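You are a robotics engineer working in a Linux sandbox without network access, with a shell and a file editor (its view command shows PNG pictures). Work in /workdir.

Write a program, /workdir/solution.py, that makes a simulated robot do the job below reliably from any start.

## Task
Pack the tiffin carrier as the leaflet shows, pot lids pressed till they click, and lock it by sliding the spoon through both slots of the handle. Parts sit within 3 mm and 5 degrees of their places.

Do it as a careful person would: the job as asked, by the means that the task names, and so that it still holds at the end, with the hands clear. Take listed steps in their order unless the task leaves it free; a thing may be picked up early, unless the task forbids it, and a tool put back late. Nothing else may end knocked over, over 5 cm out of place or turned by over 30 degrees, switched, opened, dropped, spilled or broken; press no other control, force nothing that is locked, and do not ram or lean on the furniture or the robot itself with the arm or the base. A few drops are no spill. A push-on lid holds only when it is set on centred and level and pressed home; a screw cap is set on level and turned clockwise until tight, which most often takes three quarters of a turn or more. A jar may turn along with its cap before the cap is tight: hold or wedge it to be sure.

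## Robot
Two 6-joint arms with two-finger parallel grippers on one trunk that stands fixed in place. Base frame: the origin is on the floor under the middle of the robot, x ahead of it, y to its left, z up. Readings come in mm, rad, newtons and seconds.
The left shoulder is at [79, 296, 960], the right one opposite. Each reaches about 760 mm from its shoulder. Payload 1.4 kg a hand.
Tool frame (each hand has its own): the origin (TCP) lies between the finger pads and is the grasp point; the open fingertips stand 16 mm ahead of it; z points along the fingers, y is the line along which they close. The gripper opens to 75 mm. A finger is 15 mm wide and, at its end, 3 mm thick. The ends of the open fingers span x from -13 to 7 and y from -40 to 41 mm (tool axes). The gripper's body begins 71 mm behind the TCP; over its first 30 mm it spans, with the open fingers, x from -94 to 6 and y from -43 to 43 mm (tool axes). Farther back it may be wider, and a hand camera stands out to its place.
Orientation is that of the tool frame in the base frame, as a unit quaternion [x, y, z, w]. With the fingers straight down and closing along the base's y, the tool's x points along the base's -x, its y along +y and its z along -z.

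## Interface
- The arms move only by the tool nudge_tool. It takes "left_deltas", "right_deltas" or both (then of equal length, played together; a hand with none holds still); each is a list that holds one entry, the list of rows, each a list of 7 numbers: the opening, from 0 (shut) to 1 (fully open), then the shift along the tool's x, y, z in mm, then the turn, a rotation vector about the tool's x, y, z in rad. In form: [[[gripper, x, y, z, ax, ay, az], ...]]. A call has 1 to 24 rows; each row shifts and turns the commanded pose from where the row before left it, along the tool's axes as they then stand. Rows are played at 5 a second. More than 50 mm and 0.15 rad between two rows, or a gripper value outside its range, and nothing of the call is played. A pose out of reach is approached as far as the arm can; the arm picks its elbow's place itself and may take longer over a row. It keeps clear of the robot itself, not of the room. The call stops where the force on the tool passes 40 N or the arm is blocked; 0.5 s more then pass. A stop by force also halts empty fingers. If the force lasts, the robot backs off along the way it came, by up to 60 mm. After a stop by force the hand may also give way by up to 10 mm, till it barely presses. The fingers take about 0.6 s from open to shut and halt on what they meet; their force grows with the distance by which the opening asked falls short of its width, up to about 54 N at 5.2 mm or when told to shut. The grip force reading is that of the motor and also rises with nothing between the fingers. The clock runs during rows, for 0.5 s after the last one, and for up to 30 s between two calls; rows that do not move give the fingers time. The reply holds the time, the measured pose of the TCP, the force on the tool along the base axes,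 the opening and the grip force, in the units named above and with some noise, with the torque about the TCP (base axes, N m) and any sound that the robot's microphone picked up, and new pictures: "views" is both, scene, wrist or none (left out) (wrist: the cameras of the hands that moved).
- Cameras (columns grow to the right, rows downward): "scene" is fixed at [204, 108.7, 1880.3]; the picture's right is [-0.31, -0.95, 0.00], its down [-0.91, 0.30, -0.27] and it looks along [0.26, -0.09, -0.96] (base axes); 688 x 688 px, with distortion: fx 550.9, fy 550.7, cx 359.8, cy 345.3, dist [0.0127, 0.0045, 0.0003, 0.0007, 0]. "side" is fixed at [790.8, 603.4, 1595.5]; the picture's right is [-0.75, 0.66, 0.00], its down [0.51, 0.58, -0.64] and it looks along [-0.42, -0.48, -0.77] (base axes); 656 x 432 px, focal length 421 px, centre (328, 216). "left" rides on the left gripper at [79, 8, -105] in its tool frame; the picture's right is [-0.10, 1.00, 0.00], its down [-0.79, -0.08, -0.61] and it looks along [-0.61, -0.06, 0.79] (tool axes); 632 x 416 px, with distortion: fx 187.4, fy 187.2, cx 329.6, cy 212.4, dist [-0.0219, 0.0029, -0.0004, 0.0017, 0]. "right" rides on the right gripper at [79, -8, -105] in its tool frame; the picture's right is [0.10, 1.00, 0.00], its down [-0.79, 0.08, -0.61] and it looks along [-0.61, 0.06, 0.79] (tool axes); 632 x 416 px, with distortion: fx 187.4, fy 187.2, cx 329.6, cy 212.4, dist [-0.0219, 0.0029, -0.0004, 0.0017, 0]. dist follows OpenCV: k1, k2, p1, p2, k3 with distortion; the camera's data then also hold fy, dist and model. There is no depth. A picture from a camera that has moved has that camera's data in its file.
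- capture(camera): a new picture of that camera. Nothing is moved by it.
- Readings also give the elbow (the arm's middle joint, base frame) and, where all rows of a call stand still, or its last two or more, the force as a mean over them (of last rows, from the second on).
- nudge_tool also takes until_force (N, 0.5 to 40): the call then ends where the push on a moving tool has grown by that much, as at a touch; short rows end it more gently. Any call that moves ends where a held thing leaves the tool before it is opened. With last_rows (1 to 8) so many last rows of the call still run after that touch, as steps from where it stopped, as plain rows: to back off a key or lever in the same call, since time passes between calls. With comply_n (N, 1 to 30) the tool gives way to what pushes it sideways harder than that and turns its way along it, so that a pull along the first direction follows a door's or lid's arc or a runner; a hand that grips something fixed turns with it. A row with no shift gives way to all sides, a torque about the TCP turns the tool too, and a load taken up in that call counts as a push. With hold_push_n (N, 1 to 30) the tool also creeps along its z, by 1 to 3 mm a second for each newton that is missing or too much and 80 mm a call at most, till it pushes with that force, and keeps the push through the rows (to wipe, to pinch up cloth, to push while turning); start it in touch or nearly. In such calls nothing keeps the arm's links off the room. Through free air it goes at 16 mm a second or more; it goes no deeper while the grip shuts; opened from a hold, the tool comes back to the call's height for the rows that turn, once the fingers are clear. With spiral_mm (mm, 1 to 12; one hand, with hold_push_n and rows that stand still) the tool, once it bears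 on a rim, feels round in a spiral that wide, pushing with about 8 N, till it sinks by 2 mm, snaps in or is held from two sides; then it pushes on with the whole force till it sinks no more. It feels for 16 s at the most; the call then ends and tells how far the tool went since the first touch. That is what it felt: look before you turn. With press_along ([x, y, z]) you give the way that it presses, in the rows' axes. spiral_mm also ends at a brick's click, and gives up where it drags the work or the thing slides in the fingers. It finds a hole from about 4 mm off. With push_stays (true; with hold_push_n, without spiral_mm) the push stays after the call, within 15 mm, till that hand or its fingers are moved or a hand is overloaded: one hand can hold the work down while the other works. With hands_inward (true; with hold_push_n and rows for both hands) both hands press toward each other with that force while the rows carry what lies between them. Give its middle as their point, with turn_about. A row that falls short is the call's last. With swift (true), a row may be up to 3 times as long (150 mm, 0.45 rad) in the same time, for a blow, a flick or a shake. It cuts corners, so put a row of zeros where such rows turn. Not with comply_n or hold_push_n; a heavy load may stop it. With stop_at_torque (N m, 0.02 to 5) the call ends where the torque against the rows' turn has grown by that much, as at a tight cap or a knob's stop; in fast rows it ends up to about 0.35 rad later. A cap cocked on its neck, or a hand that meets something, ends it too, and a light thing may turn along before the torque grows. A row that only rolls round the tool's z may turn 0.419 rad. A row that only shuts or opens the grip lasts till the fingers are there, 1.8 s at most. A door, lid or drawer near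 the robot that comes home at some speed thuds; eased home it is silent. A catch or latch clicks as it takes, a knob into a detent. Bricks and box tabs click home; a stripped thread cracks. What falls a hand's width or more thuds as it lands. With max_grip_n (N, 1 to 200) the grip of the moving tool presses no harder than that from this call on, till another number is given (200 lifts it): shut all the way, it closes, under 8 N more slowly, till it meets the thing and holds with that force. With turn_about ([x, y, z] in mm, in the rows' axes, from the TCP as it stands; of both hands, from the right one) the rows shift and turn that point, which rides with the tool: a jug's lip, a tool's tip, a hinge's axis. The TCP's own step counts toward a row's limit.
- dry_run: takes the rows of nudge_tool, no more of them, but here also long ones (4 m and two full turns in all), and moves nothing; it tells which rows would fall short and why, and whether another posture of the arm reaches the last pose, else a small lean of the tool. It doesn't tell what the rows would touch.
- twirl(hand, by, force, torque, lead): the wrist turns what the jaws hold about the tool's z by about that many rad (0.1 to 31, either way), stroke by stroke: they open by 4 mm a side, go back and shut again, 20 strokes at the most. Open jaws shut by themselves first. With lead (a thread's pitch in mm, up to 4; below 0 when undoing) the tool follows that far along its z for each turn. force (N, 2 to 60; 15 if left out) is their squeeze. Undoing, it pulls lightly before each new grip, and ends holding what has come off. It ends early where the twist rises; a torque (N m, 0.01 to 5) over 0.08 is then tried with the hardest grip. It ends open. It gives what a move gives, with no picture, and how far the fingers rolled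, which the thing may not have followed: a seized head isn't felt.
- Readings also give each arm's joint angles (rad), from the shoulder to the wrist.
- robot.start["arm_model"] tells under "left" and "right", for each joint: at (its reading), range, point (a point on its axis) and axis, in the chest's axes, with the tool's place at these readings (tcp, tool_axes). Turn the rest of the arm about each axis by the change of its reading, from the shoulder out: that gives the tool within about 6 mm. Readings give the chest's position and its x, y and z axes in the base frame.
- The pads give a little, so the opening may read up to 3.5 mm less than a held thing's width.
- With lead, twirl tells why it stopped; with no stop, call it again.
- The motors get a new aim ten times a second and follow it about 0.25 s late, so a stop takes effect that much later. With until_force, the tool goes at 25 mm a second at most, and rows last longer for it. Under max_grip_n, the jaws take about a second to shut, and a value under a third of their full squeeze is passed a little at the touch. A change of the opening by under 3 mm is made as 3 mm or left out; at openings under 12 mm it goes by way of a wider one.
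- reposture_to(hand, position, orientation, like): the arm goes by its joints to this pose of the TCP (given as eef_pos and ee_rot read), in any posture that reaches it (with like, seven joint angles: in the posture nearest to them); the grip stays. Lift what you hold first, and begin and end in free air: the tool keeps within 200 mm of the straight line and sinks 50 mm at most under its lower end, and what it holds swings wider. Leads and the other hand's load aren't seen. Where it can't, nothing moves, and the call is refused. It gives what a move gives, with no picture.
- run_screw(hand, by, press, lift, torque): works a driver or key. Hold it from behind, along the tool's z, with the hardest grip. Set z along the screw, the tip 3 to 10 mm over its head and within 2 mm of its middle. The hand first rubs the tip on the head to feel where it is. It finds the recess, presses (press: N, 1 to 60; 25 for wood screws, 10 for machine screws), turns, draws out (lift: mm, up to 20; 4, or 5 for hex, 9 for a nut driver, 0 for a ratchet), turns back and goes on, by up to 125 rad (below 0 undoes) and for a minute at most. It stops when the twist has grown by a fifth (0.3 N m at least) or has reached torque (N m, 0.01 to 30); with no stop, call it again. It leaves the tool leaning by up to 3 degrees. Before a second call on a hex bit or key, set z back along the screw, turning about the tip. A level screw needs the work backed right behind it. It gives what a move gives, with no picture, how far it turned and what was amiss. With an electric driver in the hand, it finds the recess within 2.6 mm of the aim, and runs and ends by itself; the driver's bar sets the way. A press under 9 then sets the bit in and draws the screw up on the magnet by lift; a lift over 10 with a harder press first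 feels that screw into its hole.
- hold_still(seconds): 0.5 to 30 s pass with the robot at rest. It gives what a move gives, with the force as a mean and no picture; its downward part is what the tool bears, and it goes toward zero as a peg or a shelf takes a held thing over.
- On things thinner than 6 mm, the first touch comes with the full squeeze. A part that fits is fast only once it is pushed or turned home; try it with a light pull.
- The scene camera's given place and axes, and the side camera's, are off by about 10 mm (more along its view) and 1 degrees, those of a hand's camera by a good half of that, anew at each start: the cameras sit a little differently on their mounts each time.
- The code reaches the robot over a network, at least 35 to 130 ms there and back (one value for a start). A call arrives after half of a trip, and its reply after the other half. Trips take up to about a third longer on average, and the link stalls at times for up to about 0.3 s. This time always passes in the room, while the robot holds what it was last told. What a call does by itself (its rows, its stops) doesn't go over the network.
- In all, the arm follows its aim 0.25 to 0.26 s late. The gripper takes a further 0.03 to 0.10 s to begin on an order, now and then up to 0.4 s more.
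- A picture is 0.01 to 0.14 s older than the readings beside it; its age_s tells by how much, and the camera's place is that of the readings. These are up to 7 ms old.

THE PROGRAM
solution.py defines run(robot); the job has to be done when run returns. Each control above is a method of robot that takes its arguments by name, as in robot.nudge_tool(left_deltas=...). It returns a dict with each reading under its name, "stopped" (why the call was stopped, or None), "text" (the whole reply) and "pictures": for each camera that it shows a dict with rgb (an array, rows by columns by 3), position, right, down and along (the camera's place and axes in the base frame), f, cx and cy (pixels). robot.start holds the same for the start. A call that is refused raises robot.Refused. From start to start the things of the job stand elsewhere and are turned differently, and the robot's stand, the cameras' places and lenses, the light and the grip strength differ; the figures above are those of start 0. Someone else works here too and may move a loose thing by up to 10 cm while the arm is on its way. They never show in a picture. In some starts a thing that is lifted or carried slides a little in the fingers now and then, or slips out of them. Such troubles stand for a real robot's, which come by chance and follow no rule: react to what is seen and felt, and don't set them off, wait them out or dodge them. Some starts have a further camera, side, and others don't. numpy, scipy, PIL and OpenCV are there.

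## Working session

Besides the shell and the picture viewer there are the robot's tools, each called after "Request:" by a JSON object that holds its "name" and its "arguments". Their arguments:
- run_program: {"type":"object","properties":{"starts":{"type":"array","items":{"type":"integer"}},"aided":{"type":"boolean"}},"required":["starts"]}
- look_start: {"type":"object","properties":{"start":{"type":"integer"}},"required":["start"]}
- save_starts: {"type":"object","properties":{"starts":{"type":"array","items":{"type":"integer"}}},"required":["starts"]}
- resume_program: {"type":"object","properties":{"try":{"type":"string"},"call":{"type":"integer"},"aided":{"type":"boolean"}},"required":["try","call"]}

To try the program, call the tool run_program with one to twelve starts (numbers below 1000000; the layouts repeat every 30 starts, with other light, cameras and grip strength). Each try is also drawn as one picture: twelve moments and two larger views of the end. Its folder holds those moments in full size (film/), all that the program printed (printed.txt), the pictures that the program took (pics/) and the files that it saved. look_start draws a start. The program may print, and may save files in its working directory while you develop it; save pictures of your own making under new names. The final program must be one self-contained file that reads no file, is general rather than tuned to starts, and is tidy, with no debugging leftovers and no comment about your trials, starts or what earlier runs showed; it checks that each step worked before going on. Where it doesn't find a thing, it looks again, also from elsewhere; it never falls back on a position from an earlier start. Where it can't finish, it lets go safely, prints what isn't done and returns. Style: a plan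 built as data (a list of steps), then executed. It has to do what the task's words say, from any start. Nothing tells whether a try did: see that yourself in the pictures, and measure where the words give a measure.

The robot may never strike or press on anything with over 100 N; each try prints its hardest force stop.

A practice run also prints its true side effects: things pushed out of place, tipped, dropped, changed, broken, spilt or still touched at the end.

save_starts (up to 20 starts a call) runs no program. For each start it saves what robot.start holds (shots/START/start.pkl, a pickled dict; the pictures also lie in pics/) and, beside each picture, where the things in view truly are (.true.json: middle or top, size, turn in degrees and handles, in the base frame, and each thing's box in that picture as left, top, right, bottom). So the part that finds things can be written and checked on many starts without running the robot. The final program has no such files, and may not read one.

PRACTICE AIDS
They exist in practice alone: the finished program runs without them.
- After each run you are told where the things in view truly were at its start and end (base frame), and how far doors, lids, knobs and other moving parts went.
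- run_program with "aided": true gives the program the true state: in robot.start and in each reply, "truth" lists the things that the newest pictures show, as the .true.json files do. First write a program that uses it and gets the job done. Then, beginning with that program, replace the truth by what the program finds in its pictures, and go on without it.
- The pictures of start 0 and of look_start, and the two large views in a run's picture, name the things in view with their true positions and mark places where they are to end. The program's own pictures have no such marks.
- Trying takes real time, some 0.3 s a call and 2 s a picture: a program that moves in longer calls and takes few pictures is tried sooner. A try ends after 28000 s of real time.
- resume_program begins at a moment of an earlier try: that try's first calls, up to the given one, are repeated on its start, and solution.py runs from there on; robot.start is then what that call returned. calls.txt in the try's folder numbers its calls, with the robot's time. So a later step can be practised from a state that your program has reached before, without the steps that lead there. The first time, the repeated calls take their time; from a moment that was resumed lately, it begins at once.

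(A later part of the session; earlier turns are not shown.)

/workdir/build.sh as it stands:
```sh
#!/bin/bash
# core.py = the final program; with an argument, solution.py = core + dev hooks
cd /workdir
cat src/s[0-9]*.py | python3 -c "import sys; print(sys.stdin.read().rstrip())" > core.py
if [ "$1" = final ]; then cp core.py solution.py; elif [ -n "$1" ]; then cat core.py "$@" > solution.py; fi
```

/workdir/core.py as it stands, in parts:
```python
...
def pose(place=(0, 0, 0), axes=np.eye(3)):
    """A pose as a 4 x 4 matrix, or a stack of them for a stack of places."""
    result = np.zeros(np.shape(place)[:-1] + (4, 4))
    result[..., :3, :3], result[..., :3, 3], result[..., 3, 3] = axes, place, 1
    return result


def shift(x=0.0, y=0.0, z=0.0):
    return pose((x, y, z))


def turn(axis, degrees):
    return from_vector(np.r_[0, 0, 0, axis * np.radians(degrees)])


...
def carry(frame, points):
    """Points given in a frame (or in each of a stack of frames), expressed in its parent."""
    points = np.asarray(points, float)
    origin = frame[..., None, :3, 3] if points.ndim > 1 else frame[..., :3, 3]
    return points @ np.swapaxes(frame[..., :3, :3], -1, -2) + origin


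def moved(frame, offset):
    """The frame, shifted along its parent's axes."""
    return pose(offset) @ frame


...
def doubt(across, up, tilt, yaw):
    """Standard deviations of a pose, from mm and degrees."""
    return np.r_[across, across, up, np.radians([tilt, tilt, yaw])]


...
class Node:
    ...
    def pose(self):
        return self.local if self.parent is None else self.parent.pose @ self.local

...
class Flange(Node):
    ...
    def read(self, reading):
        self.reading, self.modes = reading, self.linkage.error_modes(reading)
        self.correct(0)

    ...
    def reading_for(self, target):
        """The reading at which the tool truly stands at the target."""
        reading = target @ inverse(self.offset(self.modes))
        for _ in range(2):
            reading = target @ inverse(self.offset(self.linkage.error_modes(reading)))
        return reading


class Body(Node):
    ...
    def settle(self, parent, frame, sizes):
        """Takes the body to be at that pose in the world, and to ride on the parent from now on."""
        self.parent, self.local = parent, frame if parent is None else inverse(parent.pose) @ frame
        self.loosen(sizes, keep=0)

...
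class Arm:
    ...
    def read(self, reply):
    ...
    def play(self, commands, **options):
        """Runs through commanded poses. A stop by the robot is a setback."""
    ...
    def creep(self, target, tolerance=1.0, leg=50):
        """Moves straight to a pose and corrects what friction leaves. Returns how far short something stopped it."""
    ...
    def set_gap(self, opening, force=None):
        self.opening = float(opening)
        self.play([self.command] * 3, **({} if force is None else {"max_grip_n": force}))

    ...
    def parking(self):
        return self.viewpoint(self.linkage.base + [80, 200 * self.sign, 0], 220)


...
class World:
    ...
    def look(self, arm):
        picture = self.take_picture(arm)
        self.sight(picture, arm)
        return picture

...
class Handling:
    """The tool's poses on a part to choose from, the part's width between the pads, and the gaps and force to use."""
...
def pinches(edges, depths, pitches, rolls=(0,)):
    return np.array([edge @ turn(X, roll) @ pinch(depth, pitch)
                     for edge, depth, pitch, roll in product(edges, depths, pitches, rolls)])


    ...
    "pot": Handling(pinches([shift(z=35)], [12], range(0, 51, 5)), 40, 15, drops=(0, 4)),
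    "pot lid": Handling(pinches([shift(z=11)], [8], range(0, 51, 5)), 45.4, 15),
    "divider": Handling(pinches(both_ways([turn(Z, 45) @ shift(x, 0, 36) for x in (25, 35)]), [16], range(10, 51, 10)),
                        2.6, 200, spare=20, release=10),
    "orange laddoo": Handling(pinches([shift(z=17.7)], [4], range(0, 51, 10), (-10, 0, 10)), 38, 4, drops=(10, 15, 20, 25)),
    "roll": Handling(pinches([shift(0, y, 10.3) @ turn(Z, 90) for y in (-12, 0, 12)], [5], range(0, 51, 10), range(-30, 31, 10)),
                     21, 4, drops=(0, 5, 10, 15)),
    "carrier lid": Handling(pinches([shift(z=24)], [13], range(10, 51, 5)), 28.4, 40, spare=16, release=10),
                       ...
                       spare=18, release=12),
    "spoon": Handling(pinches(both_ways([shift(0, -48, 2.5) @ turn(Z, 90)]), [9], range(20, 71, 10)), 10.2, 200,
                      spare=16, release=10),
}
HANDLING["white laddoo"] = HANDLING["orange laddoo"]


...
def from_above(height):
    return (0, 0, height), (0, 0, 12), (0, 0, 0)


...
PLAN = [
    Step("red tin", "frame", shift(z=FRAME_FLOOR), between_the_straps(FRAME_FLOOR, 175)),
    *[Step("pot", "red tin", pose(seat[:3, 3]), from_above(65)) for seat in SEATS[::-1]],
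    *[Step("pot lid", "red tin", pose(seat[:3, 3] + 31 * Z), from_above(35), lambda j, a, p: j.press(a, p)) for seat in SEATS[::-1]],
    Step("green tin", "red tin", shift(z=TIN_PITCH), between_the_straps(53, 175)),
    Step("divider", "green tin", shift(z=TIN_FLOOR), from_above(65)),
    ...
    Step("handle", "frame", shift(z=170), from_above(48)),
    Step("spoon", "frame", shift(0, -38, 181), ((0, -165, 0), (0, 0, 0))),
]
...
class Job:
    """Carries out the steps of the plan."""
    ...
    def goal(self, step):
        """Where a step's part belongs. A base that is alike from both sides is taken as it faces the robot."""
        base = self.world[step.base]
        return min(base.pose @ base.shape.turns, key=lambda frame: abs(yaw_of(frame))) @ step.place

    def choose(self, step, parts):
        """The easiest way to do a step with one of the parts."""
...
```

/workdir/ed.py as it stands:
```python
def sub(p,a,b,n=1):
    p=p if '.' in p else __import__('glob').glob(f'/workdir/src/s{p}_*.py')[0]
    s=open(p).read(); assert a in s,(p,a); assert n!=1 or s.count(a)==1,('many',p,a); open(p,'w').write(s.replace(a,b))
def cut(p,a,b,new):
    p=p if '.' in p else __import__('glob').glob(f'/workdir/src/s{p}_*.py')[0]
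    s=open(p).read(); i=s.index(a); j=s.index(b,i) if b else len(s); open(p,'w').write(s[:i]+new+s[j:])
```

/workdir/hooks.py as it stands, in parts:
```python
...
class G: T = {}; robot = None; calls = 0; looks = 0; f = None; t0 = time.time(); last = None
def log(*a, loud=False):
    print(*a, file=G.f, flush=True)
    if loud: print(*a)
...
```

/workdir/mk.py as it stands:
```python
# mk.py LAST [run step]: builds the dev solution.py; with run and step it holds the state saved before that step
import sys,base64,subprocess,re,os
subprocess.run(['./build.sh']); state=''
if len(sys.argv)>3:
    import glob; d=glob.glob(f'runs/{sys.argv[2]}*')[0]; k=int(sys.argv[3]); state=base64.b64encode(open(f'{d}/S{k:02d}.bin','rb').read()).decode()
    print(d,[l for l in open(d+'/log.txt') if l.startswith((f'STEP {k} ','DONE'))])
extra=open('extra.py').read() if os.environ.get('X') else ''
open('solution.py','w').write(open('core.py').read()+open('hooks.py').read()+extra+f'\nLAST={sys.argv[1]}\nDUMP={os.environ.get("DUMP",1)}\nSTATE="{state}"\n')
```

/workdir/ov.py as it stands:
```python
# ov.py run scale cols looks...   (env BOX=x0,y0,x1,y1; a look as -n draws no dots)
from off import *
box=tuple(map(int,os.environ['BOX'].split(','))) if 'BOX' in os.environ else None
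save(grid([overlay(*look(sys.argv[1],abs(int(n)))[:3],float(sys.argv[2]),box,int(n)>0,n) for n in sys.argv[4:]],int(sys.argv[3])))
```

Request:
{"name": "run_program", "arguments": {"starts": [2]}}

```text
start 2: the program ran to its end; ended at 219 s after 150 calls; force stops 0; side effects: tc cap0 is still touched; picture: runs/016_start2/film.png
truly, at the start (base frame, mm): red tin middle [370.0, 295.0, 787.0], turned -90.0 degrees; chutney pot middle [320.0, -215.0, 776.0], turned 0.0 degrees; chutney pot middle [320.0, -285.0, 776.0], turned -90.0 degrees; chutney pot middle [320.0, -355.0, 776.0], turned -90.0 degrees; pitha roll middle [293.0, -440.0, 769.0], turned -90.0 degrees; cross divider middle [500.0, -240.0, 777.0], turned 0.0 degrees; orange laddoo middle [470.0, -367.0, 777.0], turned 0.0 degrees; white coconut laddoo middle [470.0, -437.0, 777.0], turned 0.0 degrees; green tin middle [530.0, 295.0, 787.0], turned -90.0 degrees; orange laddoo middle [540.0, -367.0, 777.0], turned 0.0 degrees; pitha roll middle [345.0, -440.0, 769.0], turned -90.0 degrees; pitha roll middle [397.0, -440.0, 769.0], turned -90.0 degrees; white coconut laddoo middle [540.0, -437.0, 777.0], turned 0.0 degrees; carrier lid middle [514.0, 147.0, 771.0], turned 2.0 degrees; carrier handle middle [360.0, -50.0, 798.0], turned -90.0 degrees; locking spoon middle [275.0, -72.0, 775.0], turned -90.0 degrees
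truly, at the end (base frame, mm): red tin middle [485.0, -51.0, 791.0], turned -91.0 degrees; chutney pot middle [519.0, -51.0, 784.0], turned 39.0 degrees; chutney pot middle [469.0, -22.0, 784.0], turned 178.0 degrees; chutney pot middle [468.0, -80.0, 784.0], turned -3.0 degrees; pitha roll middle [293.0, -440.0, 769.0], turned -90.0 degrees; cross divider middle [500.0, -240.0, 777.0], turned 0.0 degrees; orange laddoo middle [470.0, -367.0, 777.0], turned 0.0 degrees; white coconut laddoo middle [470.0, -437.0, 777.0], turned 0.0 degrees; green tin middle [530.0, 295.0, 787.0], turned -90.0 degrees; orange laddoo middle [540.0, -367.0, 777.0], turned 0.0 degrees; pitha roll middle [345.0, -440.0, 769.0], turned -90.0 degrees; pitha roll middle [397.0, -440.0, 769.0], turned -90.0 degrees; white coconut laddoo middle [540.0, -437.0, 777.0], turned 0.0 degrees; carrier lid middle [514.0, 147.0, 771.0], turned 2.0 degrees; carrier handle middle [360.0, -50.0, 798.0], turned -90.0 degrees; locking spoon middle [275.0, -72.0, 775.0], turned -90.0 degrees
core.Setback: the pot lid is not where it was
```

```bash
cd /workdir; ls runs | tail -1; grep -h "STEP\|WAY\|FRAME\|Setback\|DONE\|END" runs/016*/log.txt | cut -c1-330; grep "^   c[0-9]" runs/016*/log.txt | awk '{printf "%s %s %s; ",$2,$3,$4}' | cut -c1-1800
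```

```text
016_start2
STEP 0 red tin call 9 real 47 cpu 10 {'nud': (6, 31), 'cap': (3, 6)}
 WAY red tin left cost 0.7 drop 0 from [360.1 316.8 759. ] pick h-80 p40 r0 put h-80 p40 r-0 grip [-63.3  -9.7  52.8]
  FRAME [473.0 -26.8 759.1 0.2 0.6 -1.3] | red tin [1.4 -1.2 3.8 -0.7 -0.8 -0.2] 
STEP 1 pot call 38 real 125 cpu 13 {'nud': (30, 98), 'cap': (8, 15)}
 WAY pot right cost 3.3 drop 0 from [ 310.3 -330.2  758.9] pick h-20 p5 r-0 put h68 p5 r-0 grip [-4.1  0.  39.5]
  FRAME [473.6 -26.5 759.1 0.0 0.3 -1.1] | red tin [1.2 -1.3 3.6 -0.2 -0.7 -0.5]  | pot [-15.9 -31.9 7.0 0.4 -0.3 69.7] 
STEP 2 pot call 60 real 194 cpu 16 {'nud': (48, 159), 'cap': (12, 20)}
 WAY pot right cost 5.2 drop 0 from [ 310.2 -261.   758.8] pick h20 p5 r-0 put h-72 p5 r0 grip [-4.1  0.  39.5]
  FRAME [473.4 -26.3 759.1 0.0 0.3 -1.2] | red tin [1.4 -1.5 3.7 -0.4 -0.7 -0.1]  | pot [-15.2 -31.8 6.6 0.3 -0.3 70.0]  | pot [-15.2 27.6 7.3 0.5 -0.6 -70.2] 
STEP 3 pot call 88 real 272 cpu 20 {'nud': (72, 227), 'cap': (16, 26)}
 WAY pot right cost 2.7 drop 0 from [ 310.2 -191.2  758.8] pick h-40 p25 r0 put h-1 p25 r-0 grip [-4.2  0.  40.5]
  FRAME [473.1 -26.4 759.2 0.1 0.2 -1.0] | red tin [1.0 -1.2 3.7 -0.2 -0.4 -0.5]  | pot [35.1 -1.0 7.4 -0.1 -0.2 -0.4]  | pot [-15.3 -31.1 7.0 -0.5 -0.2 69.7]  | pot [-15.4 27.8 7.3 0.3 -0.0 -70.6] 
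STEP 4 pot lid call 111 real 342 cpu 23 {'nud': (91, 287), 'cap': (20, 32)}
 WAY pot lid right cost 4.1 drop 0 from [ 380.  -191.6  759.1] pick h90 p5 r0 put h79 p5 r-0 grip [-2.8  0.  19.5]
    raise Setback(f"the {body.name} is not where it was", [body])
core.Setback: the pot lid is not where it was
END 150 451 29 {'nud': [124, 381.19999999999993], 'cap': [26, 42.3]} None
l13 t3.3 r5.1; r12 t6.3 r4.5; l13 t16.3 r9.9; l13 t20.8 r4.9; r11 t23.6 r3.0; r11 t27.4 r3.7; l24 t34.0 r6.9; l2 t36.0 r1.8; l2 t37.1 r1.3; l3 t38.5 r2.1; l5 t40.2 r2.7; l18 t44.6 r7.8; l3 t46.6 r3.4; l3 t47.9 r3.0; l1 t48.7 r2.0; l1 t49.6 r2.0; l1 t50.4 r1.6; l3 t52.4 r4.3; l3 t53.6 r3.9; l3 t54.9 r3.1; l3 t56.3 r3.8; l1 t57.2 r2.2; l1 t58.0 r1.7; l1 t59.5 r2.1; l1 t60.3 r1.7; l1 t61.2 r1.7; l1 t62.0 r2.4; l1 t62.9 r1.7; l3 t64.4 r1.8; l3 t65.6 r2.2; l24 t72.0 r6.4; r9 t74.5 r3.5; r2 t76.2 r1.9; r2 t77.2 r1.4; r1 t78.1 r1.9; r3 t80.3 r3.4; r5 t82.0 r3.3; r23 t88.1 r12.1; r5 t89.7 r3.8; r5 t91.4 r3.3; r2 t93.2 r3.5; r2 t94.2 r2.6; r1 t95.1 r1.5; r1 t95.9 r1.6; r1 t96.8 r1.6; r1 t98.1 r2.1; r3 t100.2 r3.9; r3 t101.4 r2.6; r5 t104.8 r4.2; r5 t106.5 r2.5; r5 t108.1 r3.0; r8 t110.4 r2.8; r2 t112.0 r1.7; r3 t113.3 r1.5; r1 t114.1 r1.9; r1 t115.0 r1.2; r3 t117.0 r2.8; r5 t118.7 r3.6; r23 t124.6 r9.8; r5 t126.3 r3.6; r5 t128.0 r2.5; r2 t129.7 r2.3; r3 t131.0 r2.3; r1 t131.9 r1.9; r1 t133.4 r2.7; r1 t134.3 r2.0; r1 t135.2 r2.0; r1 t136.0 r2.1; r1 t136.8 r2.2; r3 t139.4 r5.1; r3 t140.6 r3.0; r1 t141.5 r1.4; r6 t145.0 r5.6; r6 t146.8 r2.8; r7 t148.9 r4.0; r3 t151.0 r3.0; r3 t152.3 r1.8; r1 t153.2 r1.3; r3 t155.3 r3.8; r5 t156.9 r5.2; r18 t161.7 r9.3; r2 t163.5 r2.9; r2 t164.6 r2.7; r1 t165.4 r2.3; r1 t166.3 r1.6; r1 t167.1 r1.8; r1 t168.0 r1.7; r1 t169.5 r2.5; r1 t170.4 r1.9; r3 t172.2 r3.2; r3 t173.5 r2.8; r9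 t178.8 r7.9; r18 t183.1 r5.8; r3 t185.0 r1.9; r2 t186.0 r1.8; r1 t186.9 r1.3; r3 t188.9 r2.9; r5 t190.6 r3.1; r8 t193.4 r4.8; r5 t195.0 r3.8; r5 t196.6 r3.0; r2 t198.2 r3.6; r1 t199.1 r2.4; r1 t199.9 r2.4; r1 t201.4 r2.7; r1 t202.3 r2.2; r1 t203.1 r1.9; r1 t204.0 r1.9; r1 t205.3 r2.4; r1 t206.2 r1.9; r1 t207.0 r2.0; r1 t207.9 r2.0; r1 t209.3 r3.3; r1 t210.1 r2.1; r1 t210.9 
```

```bash
cd /workdir && export OMP_NUM_THREADS=1; sed -n '/STEP 4/,$p' runs/016*/log.txt | grep -v '^  File\|^    ' | cut -c1-260; n=$(ls runs/016*/L*.pkl | wc -l);  BOX=200,40,460,230 python3 ov.py 016 1.8 3 $((n-4)) $((n-3)) $((n-2)) $((n-1)) $n -$n
```

```text
STEP 4 pot lid call 111 real 342 cpu 23 {'nud': (91, 287), 'cap': (20, 32)}
 WAY pot lid right cost 4.1 drop 0 from [ 380.  -191.6  759.1] pick h90 p5 r0 put h79 p5 r-0 grip [-2.8  0.  19.5]
   c112 r9 t178.8 r7.9 [392.9 -25.0 872.2] lag [-0.4 1.0 0.7] F [2 1 -0] g57.2/0    
   creep -> [0.6 -0.6 1.2] [0.1 -0.3 0.2] 
   c113 r18 t183.1 r5.8 [378.7 -193.0 834.1] lag [0.1 -0.1 -0.9] F [-1 0 -0] g57.2/0    
  LOOK 21 c114 r hand[-1.0 -0.2 -0.2 0.1 -0.1 -0.1] fg0.49  | pot lid 222 s0.54 c1.0 d[-0.1 0.3 0.0 0.0 -0.0 -0.0]
   c115 r3 t185.0 r1.9 [378.0 -194.1 803.9] lag [1.5 0.7 1.7] F [0 0 0] g57.2/0    
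   c116 r2 t186.0 r1.8 [380.5 -192.2 779.9] lag [0.4 -1.8 -0.3] F [-3 -1 1] g57.2/0    
   c117 r1 t186.9 r1.3 [380.9 -194.5 779.5] lag [-0.5 -1.0 -0.8] F [-0 0 0] g57.2/0    
   creep -> [-1.1 -0.0 -0.9] [0.2 -0.1 0.1] 
   c118 r3 t188.9 r2.9 [381.0 -195.0 778.5] lag [-0.7 -0.5 0.2] F [0 1 0] g46.2/13    {'max_grip_n': 15}
   c119 r5 t190.6 r3.1 [382.2 -196.8 833.1] lag [-0.5 0.7 0.4] F [0 1 -0] g46.2/13    
   c120 r8 t193.4 r4.8 [345.3 -61.1 894.0] lag [-0.4 2.0 -2.4] F [0 0 1] g46.2/13    
   c121 r5 t195.0 r3.8 [400.5 -59.0 870.9] lag [-0.5 0.7 -0.5] F [-2 -2 -1] g46.2/13    
   c122 r5 t196.6 r3.0 [454.1 -59.6 850.0] lag [1.0 1.1 0.3] F [-4 -1 -1] g46.2/14    
   creep -> [1.4 -0.0 1.3] [-0.1 -0.1 -0.1] 
  LOOK 22 c123 r hand[-0.3 -0.0 -0.6 0.2 0.0 -0.0] fg0.47  | pot lid 152 s0.47 c1.0 d[0.1 -0.1 0.1 0.1 -0.3 -0.0] | frame 494 s0.39 c-1.0 d[0.5 -0.5 0.0 -0.0 -0.0 -0.2]
   c124 r2 t198.2 r3.6 [455.3 -59.9 827.3] lag [0.4 0.6 -0.2] F [-0 0 0] g46.2/14    
   c125 r1 t199.1 r2.4 [456.3 -59.9 827.0] lag [-0.0 0.3 0.8] F [-2 -1 1] g46.2/13    
   c126 r1 t199.9 r2.4 [456.1 -60.4 827.4] lag [-0.1 0.4 1.3] F [4 3 -2] g46.2/13    
   creep -> [-0.1 -0.1 0.8] [0.1 -0.1 0.0] 
  LOOK 23 c127 r hand[0.4 0.4 0.5 0.0 0.1 -0.1] fg0.38  | pot lid 135 s0.44 c1.0 d[-0.3 0.0 0.4 0.1 -0.3 -0.0] | frame 365 s0.32 c-1.0 d[0.9 0.2 0.0 0.0 -0.1 -0.1]
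   c128 r1 t201.4 r2.7 [456.8 -60.7 816.5] lag [0.3 1.2 -0.2] F [-3 -3 1] g46.2/13    
   c129 r1 t202.3 r2.2 [455.9 -59.5 815.5] lag [1.3 0.6 0.5] F [-3 -3 0] g46.2/13    
   c130 r1 t203.1 r1.9 [457.0 -61.3 815.4] lag [0.9 2.1 0.8] F [2 2 0] g46.2/13    
   c131 r1 t204.0 r1.9 [456.8 -59.7 815.4] lag [1.1 1.5 1.1] F [-2 -1 -0] g46.2/13    
   creep -> [0.2 -0.2 0.5] [0.1 -0.0 0.1] 
  LOOK 24 c132 r hand[0.1 -0.8 -0.1 -0.0 -0.0 0.0] fg0.30 
   c133 r1 t205.3 r2.4 [457.8 -60.0 815.5] lag [0.8 1.5 -0.4] F [-1 -1 0] g46.2/14    
   c134 r1 t206.2 r1.9 [457.7 -60.8 814.7] lag [0.9 2.3 -1.0] F [-2 -1 0] g46.2/13    
   c135 r1 t207.0 r2.0 [457.7 -60.6 813.9] lag [0.9 2.1 -1.7] F [-1 -0 -1] g46.2/13    
   c136 r1 t207.9 r2.0 [457.0 -59.6 812.3] lag [1.6 1.1 -1.7] F [1 1 4] g46.2/13    
  LOOK 25 c137 r hand[0.1 -0.3 -0.4 -0.0 0.0 0.0] fg0.32  | pot lid 90 s0.46 c0.8 d[0.0 0.2 0.1 0.2 -0.2 -0.0]
   c138 r1 t209.3 r3.3 [457.4 -60.2 812.3] lag [1.5 1.5 -2.7] F [3 2 7] g46.2/14    
   c139 r1 t210.1 r2.1 [457.0 -59.8 811.8] lag [1.9 1.1 -3.7] F [-1 -1 6] g46.2/13    
   c140 r1 t210.9 r2.3 [457.3 -60.1 811.9] lag [1.6 1.4 -5.3] F [1 2 9] g46.2/13    
   c141 r1 t211.8 r2.3 [457.3 -60.2 811.6] lag [1.6 1.5 -6.5] F [2 1 11] g46.2/13    
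   c142 r1 t212.7 r2.7 [457.4 -59.4 811.2] lag [1.5 0.7 -7.6] F [-3 -1 9] g46.2/13    
   c143 r1 t213.5 r1.9 [457.1 -60.4 810.3] lag [1.8 1.7 -8.2] F [-1 0 12] g46.2/14    
   c144 r1 t214.4 r2.7 [457.6 -60.9 809.3] lag [1.3 2.2 -8.7] F [-0 -0 14] g46.4/14    
   c145 r1 t215.2 r2.6 [457.7 -61.4 808.7] lag [1.2 2.7 -9.6] F [-1 0 16] g46.4/13    
   c146 r1 t216.1 r3.7 [457.4 -60.9 808.4] lag [1.5 2.2 -10.8] F [0 0 15] g46.4/14    
   c147 r1 t216.9 r3.0 [457.7 -61.2 804.8] lag [1.1 2.5 -8.7] F [-3 -1 13] g47.1/16    
   c148 r1 t217.8 r2.8 [457.4 -60.2 802.5] lag [1.4 1.5 -7.9] F [-4 -1 14] g46.4/14    
   c149 r1 t218.7 r3.1 [457.4 -61.0 801.8] lag [1.4 2.3 -8.7] F [1 2 17] g46.4/14    
  LOOK 26 c150 r hand[-1.3 -0.0 -1.3 -0.0 0.0 -0.0] fg0.30  | pot lid 0 s0.00 c-1.0 d[0.0 0.0 -0.0 0.0 -0.0 -0.0] | pot 153 s0.06 c-1.0 d[0.0 0.0 0.0 -0.0 0.0 0.0] | pot 216 s0.21 c0.0 d[0.0 -0.0 -0.0 0.0 -0.0 0.0]
run
core.Setback: the pot lid is not where it was

END 150 451 29 {'nud': [124, 381.19999999999993], 'cap': [26, 42.3]} None
```

View /workdir/v/m0.png

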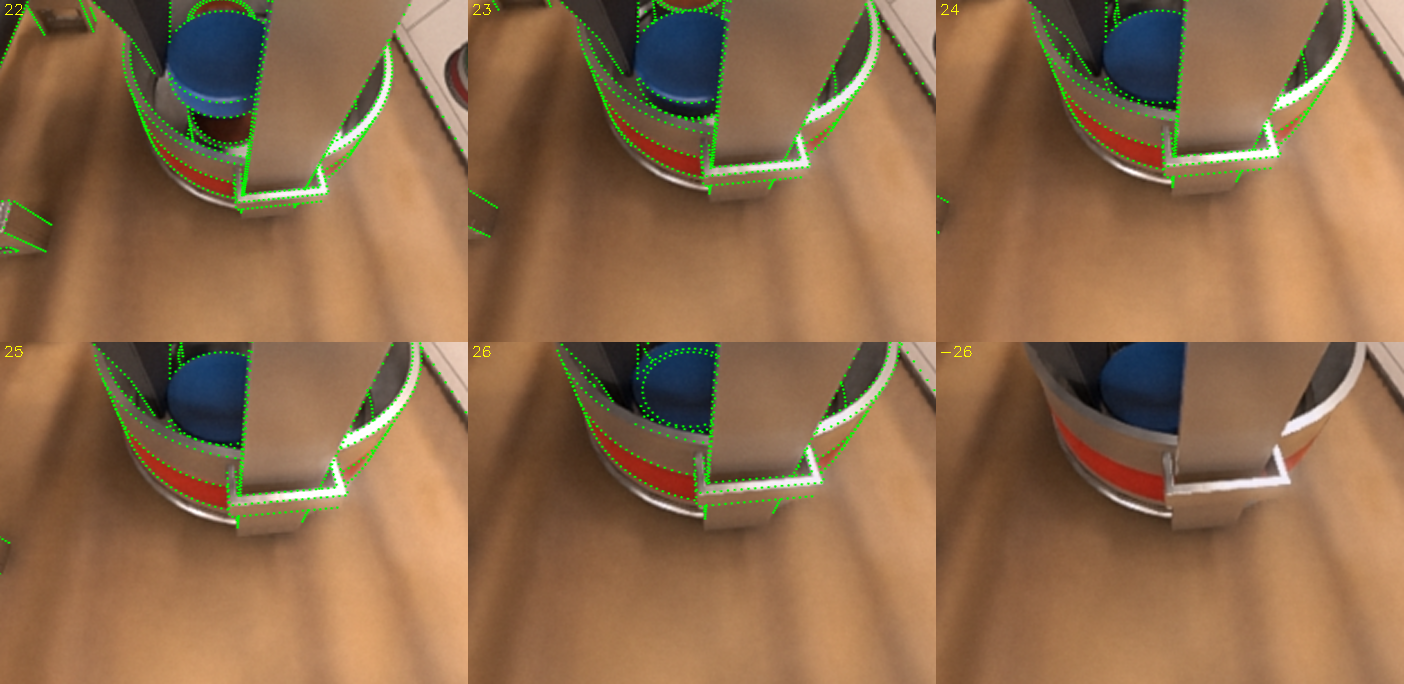

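```bash
cd /workdir && export OMP_NUM_THREADS=1; cat > extra.py <<'E'
def push(job, arm):
    for k in range(12):
        arm.play([moved(arm.command, -2.5*Z)])
        if 'click' in G.last['text']: log(G.last['text'], [k for k in G.last]); break
        if abs(arm.force[2])>31: break
    arm.play([moved(arm.command, (2.5*k-3)*Z)])
def press(job, arm, part):
    n=sum(b.name=='pot lid' and b.parent is not None for b in job.world.bodies)
    if n!=2:
        arm.set_gap(0,200); push(job,arm); job.world.look(arm)
    else:
        arm.creep(moved(arm.pose,-3*Z)); T=arm.pose; P=part.pose; part.settle(job.world['red tin'],P,doubt(1,1,1,1)); arm.load=None
        arm.set_gap(50); arm.creep(moved(T,25*Z),3); job.world.look(arm); arm.set_gap(0,200)
        tip=carry(arm.pose,(2,0,16)); arm.creep(moved(arm.pose,part.pose[:3,3]+13*Z-tip)); push(job,arm); arm.creep(moved(arm.pose,25*Z),3); arm.set_gap(50); job.world.look(arm)
        raise Skip
class Skip(Exception): pass
Job.press=press
_do=Job.do
def do(job,step):
    try: _do(job,step)
    except Skip: pass
Job.do=do
_watch=Job.watch
def watch(job,arm,*b):
    try: return _watch(job,arm,*b)
    except Setback as e: log('IGNORED',e)
Job.watch=watch
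E
python3 - <<'E'
from ed import *
sub('9',"31 * Z), from_above(35)","28 * Z), from_above(38)")
sub('9','pinches([shift(z=11)], [8], range(0, 51, 5)), 45.4, 15)','pinches([shift(z=11)], [8], range(0, 51, 5)), 46, 15)')
E
X=1 python3 mk.py 9 016 4
```

```text
runs/016_start2 ["STEP 4 pot lid call 111 real 342 cpu 23 {'nud': (91, 287), 'cap': (20, 32)}\n"]
```

Request:
{"name": "resume_program", "arguments": {"try": "016_start2", "call": 111, "aided": true}}

```text
start 2: the program ran to its end; ended at 435 s after 186 calls; force stops 0; side effects: tc ball2 is still touched; picture: runs/017_start2/film.png
truly, at the start (base frame, mm): red tin middle [370.0, 295.0, 787.0], turned -90.0 degrees; chutney pot middle [320.0, -215.0, 776.0], turned 0.0 degrees; chutney pot middle [320.0, -285.0, 776.0], turned -90.0 degrees; chutney pot middle [320.0, -355.0, 776.0], turned -90.0 degrees; pitha roll middle [293.0, -440.0, 769.0], turned -90.0 degrees; cross divider middle [500.0, -240.0, 777.0], turned 0.0 degrees; orange laddoo middle [470.0, -367.0, 777.0], turned 0.0 degrees; white coconut laddoo middle [470.0, -437.0, 777.0], turned 0.0 degrees; green tin middle [530.0, 295.0, 787.0], turned -90.0 degrees; orange laddoo middle [540.0, -367.0, 777.0], turned 0.0 degrees; pitha roll middle [345.0, -440.0, 769.0], turned -90.0 degrees; pitha roll middle [397.0, -440.0, 769.0], turned -90.0 degrees; white coconut laddoo middle [540.0, -437.0, 777.0], turned 0.0 degrees; carrier lid middle [514.0, 147.0, 771.0], turned 2.0 degrees; carrier handle middle [360.0, -50.0, 798.0], turned -90.0 degrees; locking spoon middle [275.0, -72.0, 775.0], turned -90.0 degrees
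truly, at the end (base frame, mm): red tin middle [487.0, -50.0, 791.0], turned -91.0 degrees; chutney pot middle [521.0, -50.0, 784.0], turned 41.0 degrees; chutney pot middle [471.0, -19.0, 784.0], turned 179.0 degrees; chutney pot middle [470.0, -79.0, 784.0], turned -2.0 degrees; pitha roll middle [293.0, -440.0, 769.0], turned -90.0 degrees; cross divider middle [486.0, -50.0, 835.0], turned 0.0 degrees; orange laddoo middle [470.0, -367.0, 777.0], turned 0.0 degrees; white coconut laddoo middle [470.0, -437.0, 777.0], turned 0.0 degrees; green tin middle [487.0, -50.0, 841.0], turned -91.0 degrees; orange laddoo middle [448.0, -54.0, 931.0], turned 75.0 degrees; pitha roll middle [345.0, -440.0, 769.0], turned -90.0 degrees; pitha roll middle [397.0, -440.0, 769.0], turned -90.0 degrees; white coconut laddoo middle [540.0, -437.0, 777.0], turned 0.0 degrees; carrier lid middle [514.0, 147.0, 771.0], turned 2.0 degrees; carrier handle middle [360.0, -50.0, 798.0], turned -90.0 degrees; locking spoon middle [275.0, -72.0, 775.0], turned -90.0 degrees
core.Setback: something is in the way of the right hand
```

```bash
cd /workdir; ls runs | tail -1; grep -h "STEP\|WAY\|Setback\|DONE\|END\|IGN\|click\|sound" runs/017*/log.txt | cut -c1-330; grep FRAME runs/017*/log.txt | tail -1
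```

```text
017_start2
STEP 4 pot lid call 111 real 456 cpu 1 {}
 WAY pot lid right cost 3.9 drop 0 from [ 380.  -191.6  759.1] pick h90 p5 r0 put h69 p5 r-0 grip [-2.8  0.  19.5]
STEP 5 pot lid call 147 real 606 cpu 6 {'nud': (31, 132), 'cap': (5, 12)}
 WAY pot lid right cost 4.1 drop 0 from [ 380.  -261.7  759.1] pick h60 p5 r-0 put h-71 p5 r0 grip [-2.8  0.  19.5]
STEP 6 pot lid call 190 real 773 cpu 10 {'nud': (69, 286), 'cap': (10, 21)}
 WAY pot lid right cost 3.2 drop 0 from [ 380.3 -331.3  759. ] pick h20 p30 r0 put h9 p30 r-0 grip [-5.1  0.  20.4]
STEP 7 green tin call 225 real 918 cpu 15 {'nud': (99, 417), 'cap': (15, 31)}
 WAY green tin left cost 0.7 drop 0 from [519.4 317.7 758.9] pick h-70 p40 r0 put h-71 p40 r-0 grip [60.6 20.5 52.8]
STEP 8 divider call 253 real 1052 cpu 19 {'nud': (122, 537), 'cap': (20, 41)}
 WAY divider right cost 0.9 drop 0 from [ 489.5 -216.6  758.7] pick h45 p50 r0 put h44 p51 r-0 grip [23.6 23.6 35.6]
STEP 9 orange laddoo call 285 real 1179 cpu 22 {'nud': (150, 655), 'cap': (24, 47)}
 WAY orange laddoo right cost 15.1 drop 25 from [ 529.4 -342.9  758.9] pick h-20 p50 r-10 put h70 p50 r-10 grip [-9.6  2.  29.2]
    raise Setback(f"something is in the way of the {arm.side} hand")
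core.Setback: something is in the way of the right hand
END 297 1246 24 {'nud': [161, 718.0999999999999], 'cap': [25, 48.9]} 435.4
  FRAME [474.4 -24.9 759.2 -0.1 0.3 -0.5] | pot lid [-14.9 29.7 33.9 0.1 0.0 -70.2]  | pot lid [-14.7 -29.9 33.8 0.3 -0.2 69.8]  | pot lid [37.0 0.4 33.5 -0.1 -1.1 9.8]  | red tin [1.8 -0.0 3.6 -0.2 -0.0 0.2] T[487 -50 791 y-91 t0] | green tin [2.2 0.1 54.2 -0.7 -0.3 180.0] T[487 -50 841 y-91 t0] | pot [36.2 0.5 6.9 -0.3 -0.2 0.3] T[521 -50 784 y41 t0] | pot [-14.4 -30.0 7.1 -0.3 0.1 70.3] T[470 -79 784 y-2 t0] | pot [-15.3 29.0 7.3 -0.0 0.2 -69.9] T[471 -19 784 y179 t0] | divider [2.7 0.6 57.5 0.2 -0.6 0.4] T[486 -50 835 y0 t0]
```

```bash
cd /workdir && export OMP_NUM_THREADS=1; sed -n '/STEP 4/,/STEP 7/p' runs/017*/log.txt | awk '/max_grip_n.: 200/{p=1} /FRAME/{p=0} p' | cut -c1-200 | sed 's/ t[0-9.]* r[0-9.]*//'; sed -n '/STEP 9/,$p' runs/017*/log.txt | grep -v '^  File\|^    ' | cut -c1-200; tail -5 runs/017*/calls.txt | cut -c1-300
```

```text
   c130 r3 [455.7 -59.9 812.9] lag [-0.6 0.5 0.5] F [1 1 2] g45.8/51    {'max_grip_n': 200}
   c131 r1 [455.8 -59.8 812.4] lag [-0.7 0.4 -1.5] F [2 2 6] g45.8/51    
   c132 r1 [455.1 -59.6 811.7] lag [0.0 0.1 -3.3] F [-4 -2 6] g45.8/51    
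   c133 r1 [455.5 -60.1 811.3] lag [-0.4 0.7 -5.4] F [0 1 10] g45.8/51    
   c134 r1 [455.5 -60.0 810.6] lag [-0.4 0.6 -7.1] F [-1 0 12] g45.8/51    
   c135 r1 [455.2 -60.3 808.9] lag [-0.1 0.8 -8.0] F [1 1 15] g45.8/51   {'heard': 'snap'} 
   c136 r1 [455.0 -60.4 808.4] lag [0.1 0.9 -10.0] F [2 2 18] g45.8/52    
   c137 r1 [454.8 -60.3 808.1] lag [0.3 0.8 -12.1] F [-0 0 19] g45.8/51    
   c138 r1 [454.9 -60.8 807.6] lag [0.2 1.3 -14.1] F [-2 -0 23] g45.8/51    
   c139 r1 [454.7 -61.3 807.2] lag [0.4 1.8 -16.2] F [-0 1 25] g45.8/51    
   c140 r1 [453.3 -61.2 805.7] lag [1.9 1.7 -17.1] F [-1 1 28] g45.8/51    
   c141 r1 [453.0 -61.7 804.0] lag [2.2 2.2 -17.9] F [-1 0 28] g45.8/51    
   c142 r1 [452.7 -62.8 801.8] lag [2.5 3.3 -18.2] F [-0 0 30] g45.8/50    
   c143 r1 [455.8 -61.0 810.6] lag [-0.7 1.5 -2.7] F [-1 -1 6] g45.8/52    
  LOOK 24 c144 r hand[-0.7 0.2 -1.1 0.1 -0.0 -0.0] fg0.38 
   c145 r3 [455.7 -59.6 813.1] lag [-0.5 0.7 -4.1] F [-1 1 1] g49.7/0    
   c146 r3 [453.9 -60.6 842.0] lag [0.5 1.8 1.1] F [-2 -1 -0] g49.7/0    
   creep -> [1.0 1.4 1.1] [0.1 0.1 -0.1] 
  LOOK 25 c147 r hand[0.4 -0.2 0.7 0.0 0.1 0.0] fg0.43  | pot lid 175 s0.47 c1.0 d[0.1 -0.2 0.2 0.2 -0.3 0.0] | frame 362 s0.43 c-1.0 d[0.2 0.4 0.0 -0.0 -0.0 0.1]
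   c173 r3 [458.5 3.9 831.3] lag [-0.5 1.6 1.7] F [2 1 0] g0.0/40    {'max_grip_n': 200}
   c174 r2 [459.3 1.5 821.9] lag [0.3 -0.9 -3.2] F [-4 -2 5] g0.0/41    
   creep -> [-0.1 -1.0 -0.1] [0.1 -0.5 -0.0] 
   c175 r1 [458.8 2.3 821.5] lag [0.8 -1.7 -5.3] F [2 0 11] g0.0/40    
   c176 r1 [458.6 3.2 820.6] lag [1.0 -2.6 -7.0] F [1 1 13] g0.0/40    
   c177 r1 [458.0 3.9 819.7] lag [1.6 -3.4 -8.6] F [1 -1 15] g0.0/40    
   c178 r1 [458.2 4.0 819.4] lag [1.4 -3.5 -10.8] F [2 1 16] g0.0/40    
   c179 r1 [458.1 4.2 818.5] lag [1.5 -3.6 -12.4] F [-2 -1 18] g0.0/40   {'heard': 'snap'} 
   c180 r1 [457.8 4.4 818.0] lag [1.8 -3.8 -14.4] F [0 -1 22] g0.0/40    
   c181 r1 [457.4 4.6 817.1] lag [2.2 -4.0 -16.0] F [-0 -2 24] g0.0/40    
   c182 r1 [456.6 4.4 816.2] lag [3.0 -3.8 -17.6] F [-1 -2 25] g0.0/40    
   c183 r1 [456.3 4.4 815.0] lag [3.3 -3.8 -18.9] F [-1 -4 26] g0.0/40    
   c184 r1 [455.9 4.3 813.0] lag [3.7 -3.7 -19.4] F [-1 -3 28] g0.0/40    
   c185 r1 [455.3 3.7 810.4] lag [4.3 -3.1 -19.2] F [-3 -4 28] g0.0/40    
   c186 r1 [455.3 4.1 809.6] lag [4.3 -3.5 -20.9] F [-1 -3 31] g0.0/40    
   c187 r1 [458.7 5.9 820.0] lag [0.9 -5.3 -6.9] F [-4 -3 10] g0.0/40    
   c188 r3 [458.6 6.3 838.2] lag [0.5 -0.4 3.8] F [0 0 -1] g0.0/40    
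   creep -> [0.1 -0.4 6.8] [-0.3 -0.0 -0.1] short 6.8
   c189 r3 [459.1 7.0 840.1] lag [0.0 -1.1 1.9] F [0 0 1] g49.7/0    
  LOOK 30 c190 r hand[-2.2 0.2 0.1 0.0 -0.1 0.1] fg0.48  | pot lid 202 s0.14 c1.0 d[0.0 -0.0 0.0 -0.0 0.0 0.0]
   c208 r3 [505.5 -26.9 812.8] lag [-0.8 -0.1 -0.0] F [1 1 4] g45.1/51    {'max_grip_n': 200}
   c209 r1 [505.6 -26.8 811.9] lag [-0.9 -0.2 -1.6] F [1 1 7] g45.1/52    
   c210 r1 [505.7 -26.5 811.3] lag [-1.0 -0.5 -3.6] F [-2 -0 8] g45.1/52    
   c211 r1 [505.8 -26.7 810.8] lag [-1.1 -0.3 -5.6] F [-2 1 10] g45.1/51    
   c212 r1 [506.2 -27.4 809.9] lag [-1.5 0.5 -7.2] F [-3 1 14] g45.1/50    
   c213 r1 [506.7 -27.7 809.3] lag [-2.0 0.8 -9.1] F [-4 -2 16] g45.1/51    
   c214 r1 [506.6 -28.2 807.8] lag [-1.9 1.3 -10.1] F [-4 -2 18] g45.1/52   {'heard': 'snap'} 
   c215 r1 [506.6 -28.0 807.3] lag [-1.9 1.0 -12.1] F [-7 -4 20] g45.1/51    
   c216 r1 [506.5 -27.9 806.7] lag [-1.8 0.9 -14.0] F [-9 -4 22] g45.1/51    
   c217 r1 [507.0 -27.8 806.2] lag [-2.3 0.8 -16.0] F [-9 -5 25] g45.1/51    
   c218 r1 [507.2 -28.1 805.4] lag [-2.5 1.1 -17.7] F [-8 -4 26] g45.1/51    
   c219 r1 [507.0 -28.7 803.0] lag [-2.3 1.7 -17.8] F [-11 -4 29] g44.9/50    
   c220 r1 [507.0 -28.9 800.8] lag [-2.3 1.9 -18.1] F [-10 -3 29] g44.9/49    
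   c221 r1 [508.6 -27.8 810.6] lag [-3.9 0.9 -3.6] F [1 2 2] g44.9/49    
  LOOK 34 c222 r hand[1.1 0.3 -0.9 -0.0 -0.1 -0.0] fg0.39  | frame 624 s0.20 c-1.0 d[0.1 -0.1 -0.0 0.0 0.0 0.0] | divider 156 s0.19 c-1.0 d[0.0 0.0 0.0 0.0 -0.0 0.0]
   c223 r3 [503.7 -28.2 808.7] lag [-0.4 1.4 -1.3] F [1 1 0] g49.7/0    
   c224 r3 [503.5 -31.2 837.5] lag [0.1 3.6 1.2] F [4 2 -1] g49.7/0    
   creep -> [0.2 3.0 1.2] [0.1 -0.0 -0.3] 
  LOOK 35 c225 r hand[0.3 0.3 0.8 -0.0 0.1 -0.0] fg0.61  | pot lid 220 s0.49 c0.9 d[-0.8 0.3 0.1 0.2 -0.2 -0.0] | frame 880 s0.41 c-1.0 d[0.7 0.3 0.0 0.0 0.0 0.2]
STEP 9 orange laddoo call 285 real 1179 cpu 22 {'nud': (150, 655), 'cap': (24, 47)}
 WAY orange laddoo right cost 15.1 drop 25 from [ 529.4 -342.9  758.9] pick h-20 p50 r-10 put h70 p50 r-10 grip [-9.6  2.  29.2]
   c286 r4 t414.8 r5.3 [465.2 -8.1 899.3] lag [0.1 1.3 3.1] F [0 1 0] g49.5/0    
   c287 r4 t416.2 r3.1 [428.7 -15.5 915.9] lag [-0.6 1.4 4.3] F [-2 -1 -1] g49.5/0    
   c288 r4 t417.7 r2.6 [390.0 -22.2 937.6] lag [1.0 0.9 0.7] F [1 -1 -1] g49.5/0    
   c289 r5 t419.3 r5.4 [354.0 -29.8 953.0] lag [1.2 0.9 0.2] F [1 2 -0] g49.5/0    
   creep -> [0.6 -0.1 -1.6] [-0.3 0.1 -0.1] 
   c290 r11 t422.2 r6.8 [524.3 -328.1 844.7] lag [0.6 0.4 -0.7] F [-1 -0 -0] g49.5/0    
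  LOOK 45 c291 r hand[0.2 0.1 0.3 -0.0 -0.0 0.1] fg0.55  | orange laddoo 144 s0.36 c0.8 d[-0.9 -0.0 -0.0 -0.0 0.0 0.0]
   c292 r3 t423.8 r3.1 [522.6 -332.9 816.6] lag [0.2 0.7 -1.1] F [0 1 2] g49.5/0    
   c293 r3 t425.0 r2.9 [519.9 -338.5 787.4] lag [0.7 1.7 -0.3] F [0 0 2] g49.5/0    
   creep -> [0.3 1.1 0.7] [0.1 0.1 -0.2] 
   c294 r3 t427.6 r6.9 [519.9 -338.4 787.2] lag [0.6 1.6 -0.2] F [0 0 0] g36.1/7    {'max_grip_n': 4}
   c295 r5 t429.3 r5.8 [517.5 -336.6 839.2] lag [2.8 -1.2 2.2] F [-1 0 -1] g36.1/6 T[537 -366 829 y-1 t0]   
   c296 r16 t433.7 r15.4 [397.3 -72.1 966.4] lag [-0.7 -0.1 3.1] F [1 0 -1] g36.1/6 T[415 -90 957 y62 t0]   
   c297 r5 t435.4 r5.6 [431.2 -38.0 939.9] lag [2.9 2.7 1.1] F [-2 -1 -1] g36.1/7 T[447 -54 931 y75 t0]   
   creep -> [40.7 39.9 -30.4] [-10.5 -2.5 -9.1] short 64.6
Traceback (most recent call last):
core.Setback: something is in the way of the right hand

END 297 1246 24 {'nud': [161, 718.0999999999999], 'cap': [25, 48.9]} 435.4
293 425.0 s nudge_tool
294 427.6 s nudge_tool
295 429.3 s nudge_tool
296 433.7 s nudge_tool
297 435.4 s nudge_tool
```

```bash
cd /workdir && export OMP_NUM_THREADS=1
python3 - <<'E'
from ed import *
cut('9','    "spoon": Handling(','}\nHANDLING["white','''    "spoon": Handling(pinches([shift(0, -50, 2.5) @ turn(Z, 90)], [9], range(20, 46, 5)), 10.2, 200, spare=16, release=10),
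''')
sub('9','shift(0, -38, 181), ((0, -165, 0), (0, 0, 0))','shift(0, -45, 181), ((0, -160, 0), (0, 0, 0))')
sub('9','pinches([shift(z=17.7)], [4], range(0, 51, 10), (-10, 0, 10)), 38, 4, drops=(10, 15, 20, 25)','pinches([shift(z=17.7)], [2], range(0, 51, 10), (-10, 0, 10)), 37, 3, drops=(8, 12, 16, 20, 24)')
sub('9','[5], range(0, 51, 10), range(-30, 31, 10)),\n                     21, 4, drops=(0, 5, 10, 15)','[3], range(0, 51, 10), range(-30, 31, 10)),\n                     21, 3, drops=(0, 4, 8, 12, 16)')
E
./build.sh; cat > sc.py <<'E'
# feasibility scan: sc.py dx,dy,yaw starts
from off import *
class Fake:
    def __init__(s,L): s.start=L[0][2]
def load(st):
    L=pickle.load(open(f'runs/008_start{st}/log.pkl','rb')); job=Job(Fake(L)); w=job.world
    w.belief,w.bodies,w.scene,A=pickle.load(open(f'v/w{st}.pkl','rb')); job.frame=w['frame']
    for a,n in zip(w.arms,A): a.flange,a.hand,a.camera,a.fingers=n; a.belief=w.belief
    for a in w.arms: a.flange.read(a.flange.reading_for(a.parking()))
    return job,w
if __name__=='__main__':
  for st in map(int,sys.argv[2:]):
    job,w=load(st); dx,dy,yw=map(float,sys.argv[1].split(',')); F=job.frame; F.local=moved(F.local,(dx,dy,0))@turn(Z,yw); out=''
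    for step in PLAN:
        parts=[b for b in w.bodies if b.name==step.name and b.parent is None]
        try: way=job.choose(step,parts); part=way.part; out+=f' {step.name[:2]}{way.arm.side[0].upper()}{way.cost-.5*way.drop:.0f}'+(f'/{way.drop}' if way.drop else '')
        except Setback as e: part=parts[0]; out+=f' {step.name[:2]}--'
        part.settle(w[step.base],job.goal(step),np.zeros(6))
    print(f'{st:2}',out,flush=True)
E
(python3 sc.py 0,0,0 18 22 4 5 8 > /tmp/a & python3 sc.py 0,0,0 0 13 1 29 3 > /tmp/b; wait; cat /tmp/a /tmp/b)
```

```text
18  reL1 poR3 poR4 poR3 poR3 poR4 poR3 grL1 diR1 orR4/20 orR4/20 whR6/16 whR4/16 yeR1 roR3/8 roR4/4 roR3/8 caR6 haR1 spR6
22  reL1 poL4 poR8 poR5 poL10 poR10 poR3 grL1 diR1 orR4/20 orR4/24 whR4/20 whR4/16 yeR1 roR8/8 roR3/8 roR4/8 caL6 haL1 spR2
 4  reR6 poR4 poR6 poR3 poR4 poR5 poR3 grL1 diR1 orR4/20 orR4/20 whR6/16 whR4/16 yeR1 roR4/12 roR3/8 roR4/8 caR6 haR1 sp--
 5  reL1 poL8/4 poR8 poR5 poL15 poR10 poR3 grL1 diR1 orR4/20 orR4/20 whR4/20 whR4/16 yeR1 roR5/16 roR3/8 roR7/8 caL6 haR1 sp--
 8  reL1 poL8 poR9 poR10 poL10 poR11 poR9 grL1 diR1 orR4/20 orR4/24 whR4/20 whR5/16 yeL1 roR6/16 roR4/8 roR6/8 caL6 haL1 spR3
 0  reL1 poL7 poR9/4 poL6 poL10 poR14 poL76 grL1 diL1 orR4/20 orR6/24 whR4/24 whR4/24 yeL1 roL25/16 roR7/8 roL24 caL6 haL1 sp--
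13  reR28 poL17/4 poR9 poR7 poR76 poR11 poR4 grL7 diR1 orR4/20 orR4/20 whR4/20 whR3/24 yeR1 roR19/16 roR6/8 roR29/12 caR6 haR1 sp--
 1  reL57 poL11/4 poR8/4 poR10 poL45 poR12 poR15 grL2 diR1 orR4/20 orR6/20 whR4/20 whR5/16 yeR1 roR21/16 roR6/8 roR28/12 caL7 haR1 sp--
29  reL6 poL9/4 poR8/4 poR30 poL16 poR14 poR12 grL1 diR1 orR4/20 orR4/24 whR4/20 whR7/16 yeR1 roR52/16 roR7/8 roR28/8 caL6 haR1 sp--
 3  reL2 poL8/4 poR10/4 poR76 poL14 poR16 poR78 grL1 diR5 orR4/20 orR5/24 whR6/24 whR4/24 yeL1 roR80 roR22/16 ro-- caL6 haL1 sp--
```

```bash
cd /workdir && export OMP_NUM_THREADS=1; (python3 sc.py -40,0,0 0 13 1 29 3 4 5 > /tmp/a & python3 sc.py -40,0,-12 0 13 1 29 3 4 5 > /tmp/b; wait; cat /tmp/a; echo; cat /tmp/b)
```

```text
 0  reL2 poL3 poR8/4 poL5/4 poL9 poR10 poR25 grL1 diR5 orR4/20 orR5/24 whR5/20 whR3/24 yeL1 roR8/16 roR5/8 roL7/8 caL6 haR13 spR2
13  reL44 poR6/4 poR8 poR3 poR6 poR10 poR3 grL1 diR4 orR4/20 orR4/20 whR4/20 whR3/24 yeR1 roR5/12 roR3/8 roR5/8 caR6 haL11 sp--
 1  reL3 poL10/4 poR8 poR4/4 poR10 poR10 poR3 grL1 diR4 orR4/20 orR4/20 whR4/20 whR5/16 yeR1 roR5/16 roR3/8 roR8/8 caL6 haL16 sp--
29  reL2 poL8/4 poR9 poR6/4 poL15 poR11 poR5 grL1 diR3 orR4/20 orR5/20 whR4/20 whR4/16 yeR1 roR7/16 roR4/8 roR16/8 caL6 haR14 sp--
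 3  reL2 poL8 poR8/4 poR57 poL11 poR14 poR30 grL1 diR5 orR4/20 orR4/24 whR5/20 whR3/24 yeL1 roR25/16 roR7/8 roR22/8 caL6 haL13 sp--
 4  reL3 poR3 poR3 poR3 poR3 poR3 poR3 grL1 diR4 orR4/20 orR4/20 whR6/16 whR4/16 yeR1 roR3/8 roR4/4 roR3/8 caR6 haL16 sp--
 5  reL2 poR5 poR7 poR3 poR4 poR6 poR3 grL1 diR4 orR4/20 orR4/20 whR6/16 whR4/16 yeR1 roR4/8 roR4/4 roR3/8 caL6 haL13 sp--

 0  reL1 poL3 poR10 poL4/4 poL9 poR11 poL3 grL1 diR5 orR4/20 orR7/24 whR4/24 whR4/24 yeL1 roR5/16 roR4/8 roR7/8 caL6 haR13 spR2
13  reL75 poR7 poR8 poR4 poR6 poR10 poR3 grL1 diR4 orR4/20 orR4/20 whR4/20 whR3/24 yeR1 roR3/8 roR4/4 roR3/8 caR6 haL11 spR3
 1  reL2 poR10/4 poR8 poR3/4 poR8 poR10 poR3 grL1 diR4 orR4/20 orR3/24 whR4/20 whR5/16 yeR1 roR4/8 roR5/4 roR3/8 caL6 haL16 spR2
29  reL1 poL9/4 poR8 poR7/4 poL16 poR10 poR5 grL1 diR4 orR4/20 orR4/24 whR4/20 whR5/16 yeR1 roR5/16 roR3/8 roR6/8 caL6 haR14 spR2
 3  reL1 poL10 poR14/4 poL10/4 poL11 poR15 poR28 grL1 diR8 orR4/20 orR5/24 whR4/24 whR4/24 yeL1 roR21/8 roR7/8 roR21/8 caL6 haL13 spR2
 4  reL5 poR3 poR6 poR3 poR3 poR4 poR3 grL1 diR4 orR4/20 orR4/20 whR6/16 whR4/16 yeR1 roR3/8 roR4/4 roR3/8 caR6 haL16 spR3
 5  reL1 poR5 poR8 poR3 poR4 poR10 poR3 grL1 diR4 orR4/20 orR4/20 whR4/20 whR4/16 yeR1 roR3/8 roR4/4 roR3/8 caL6 haL13 spR2
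```

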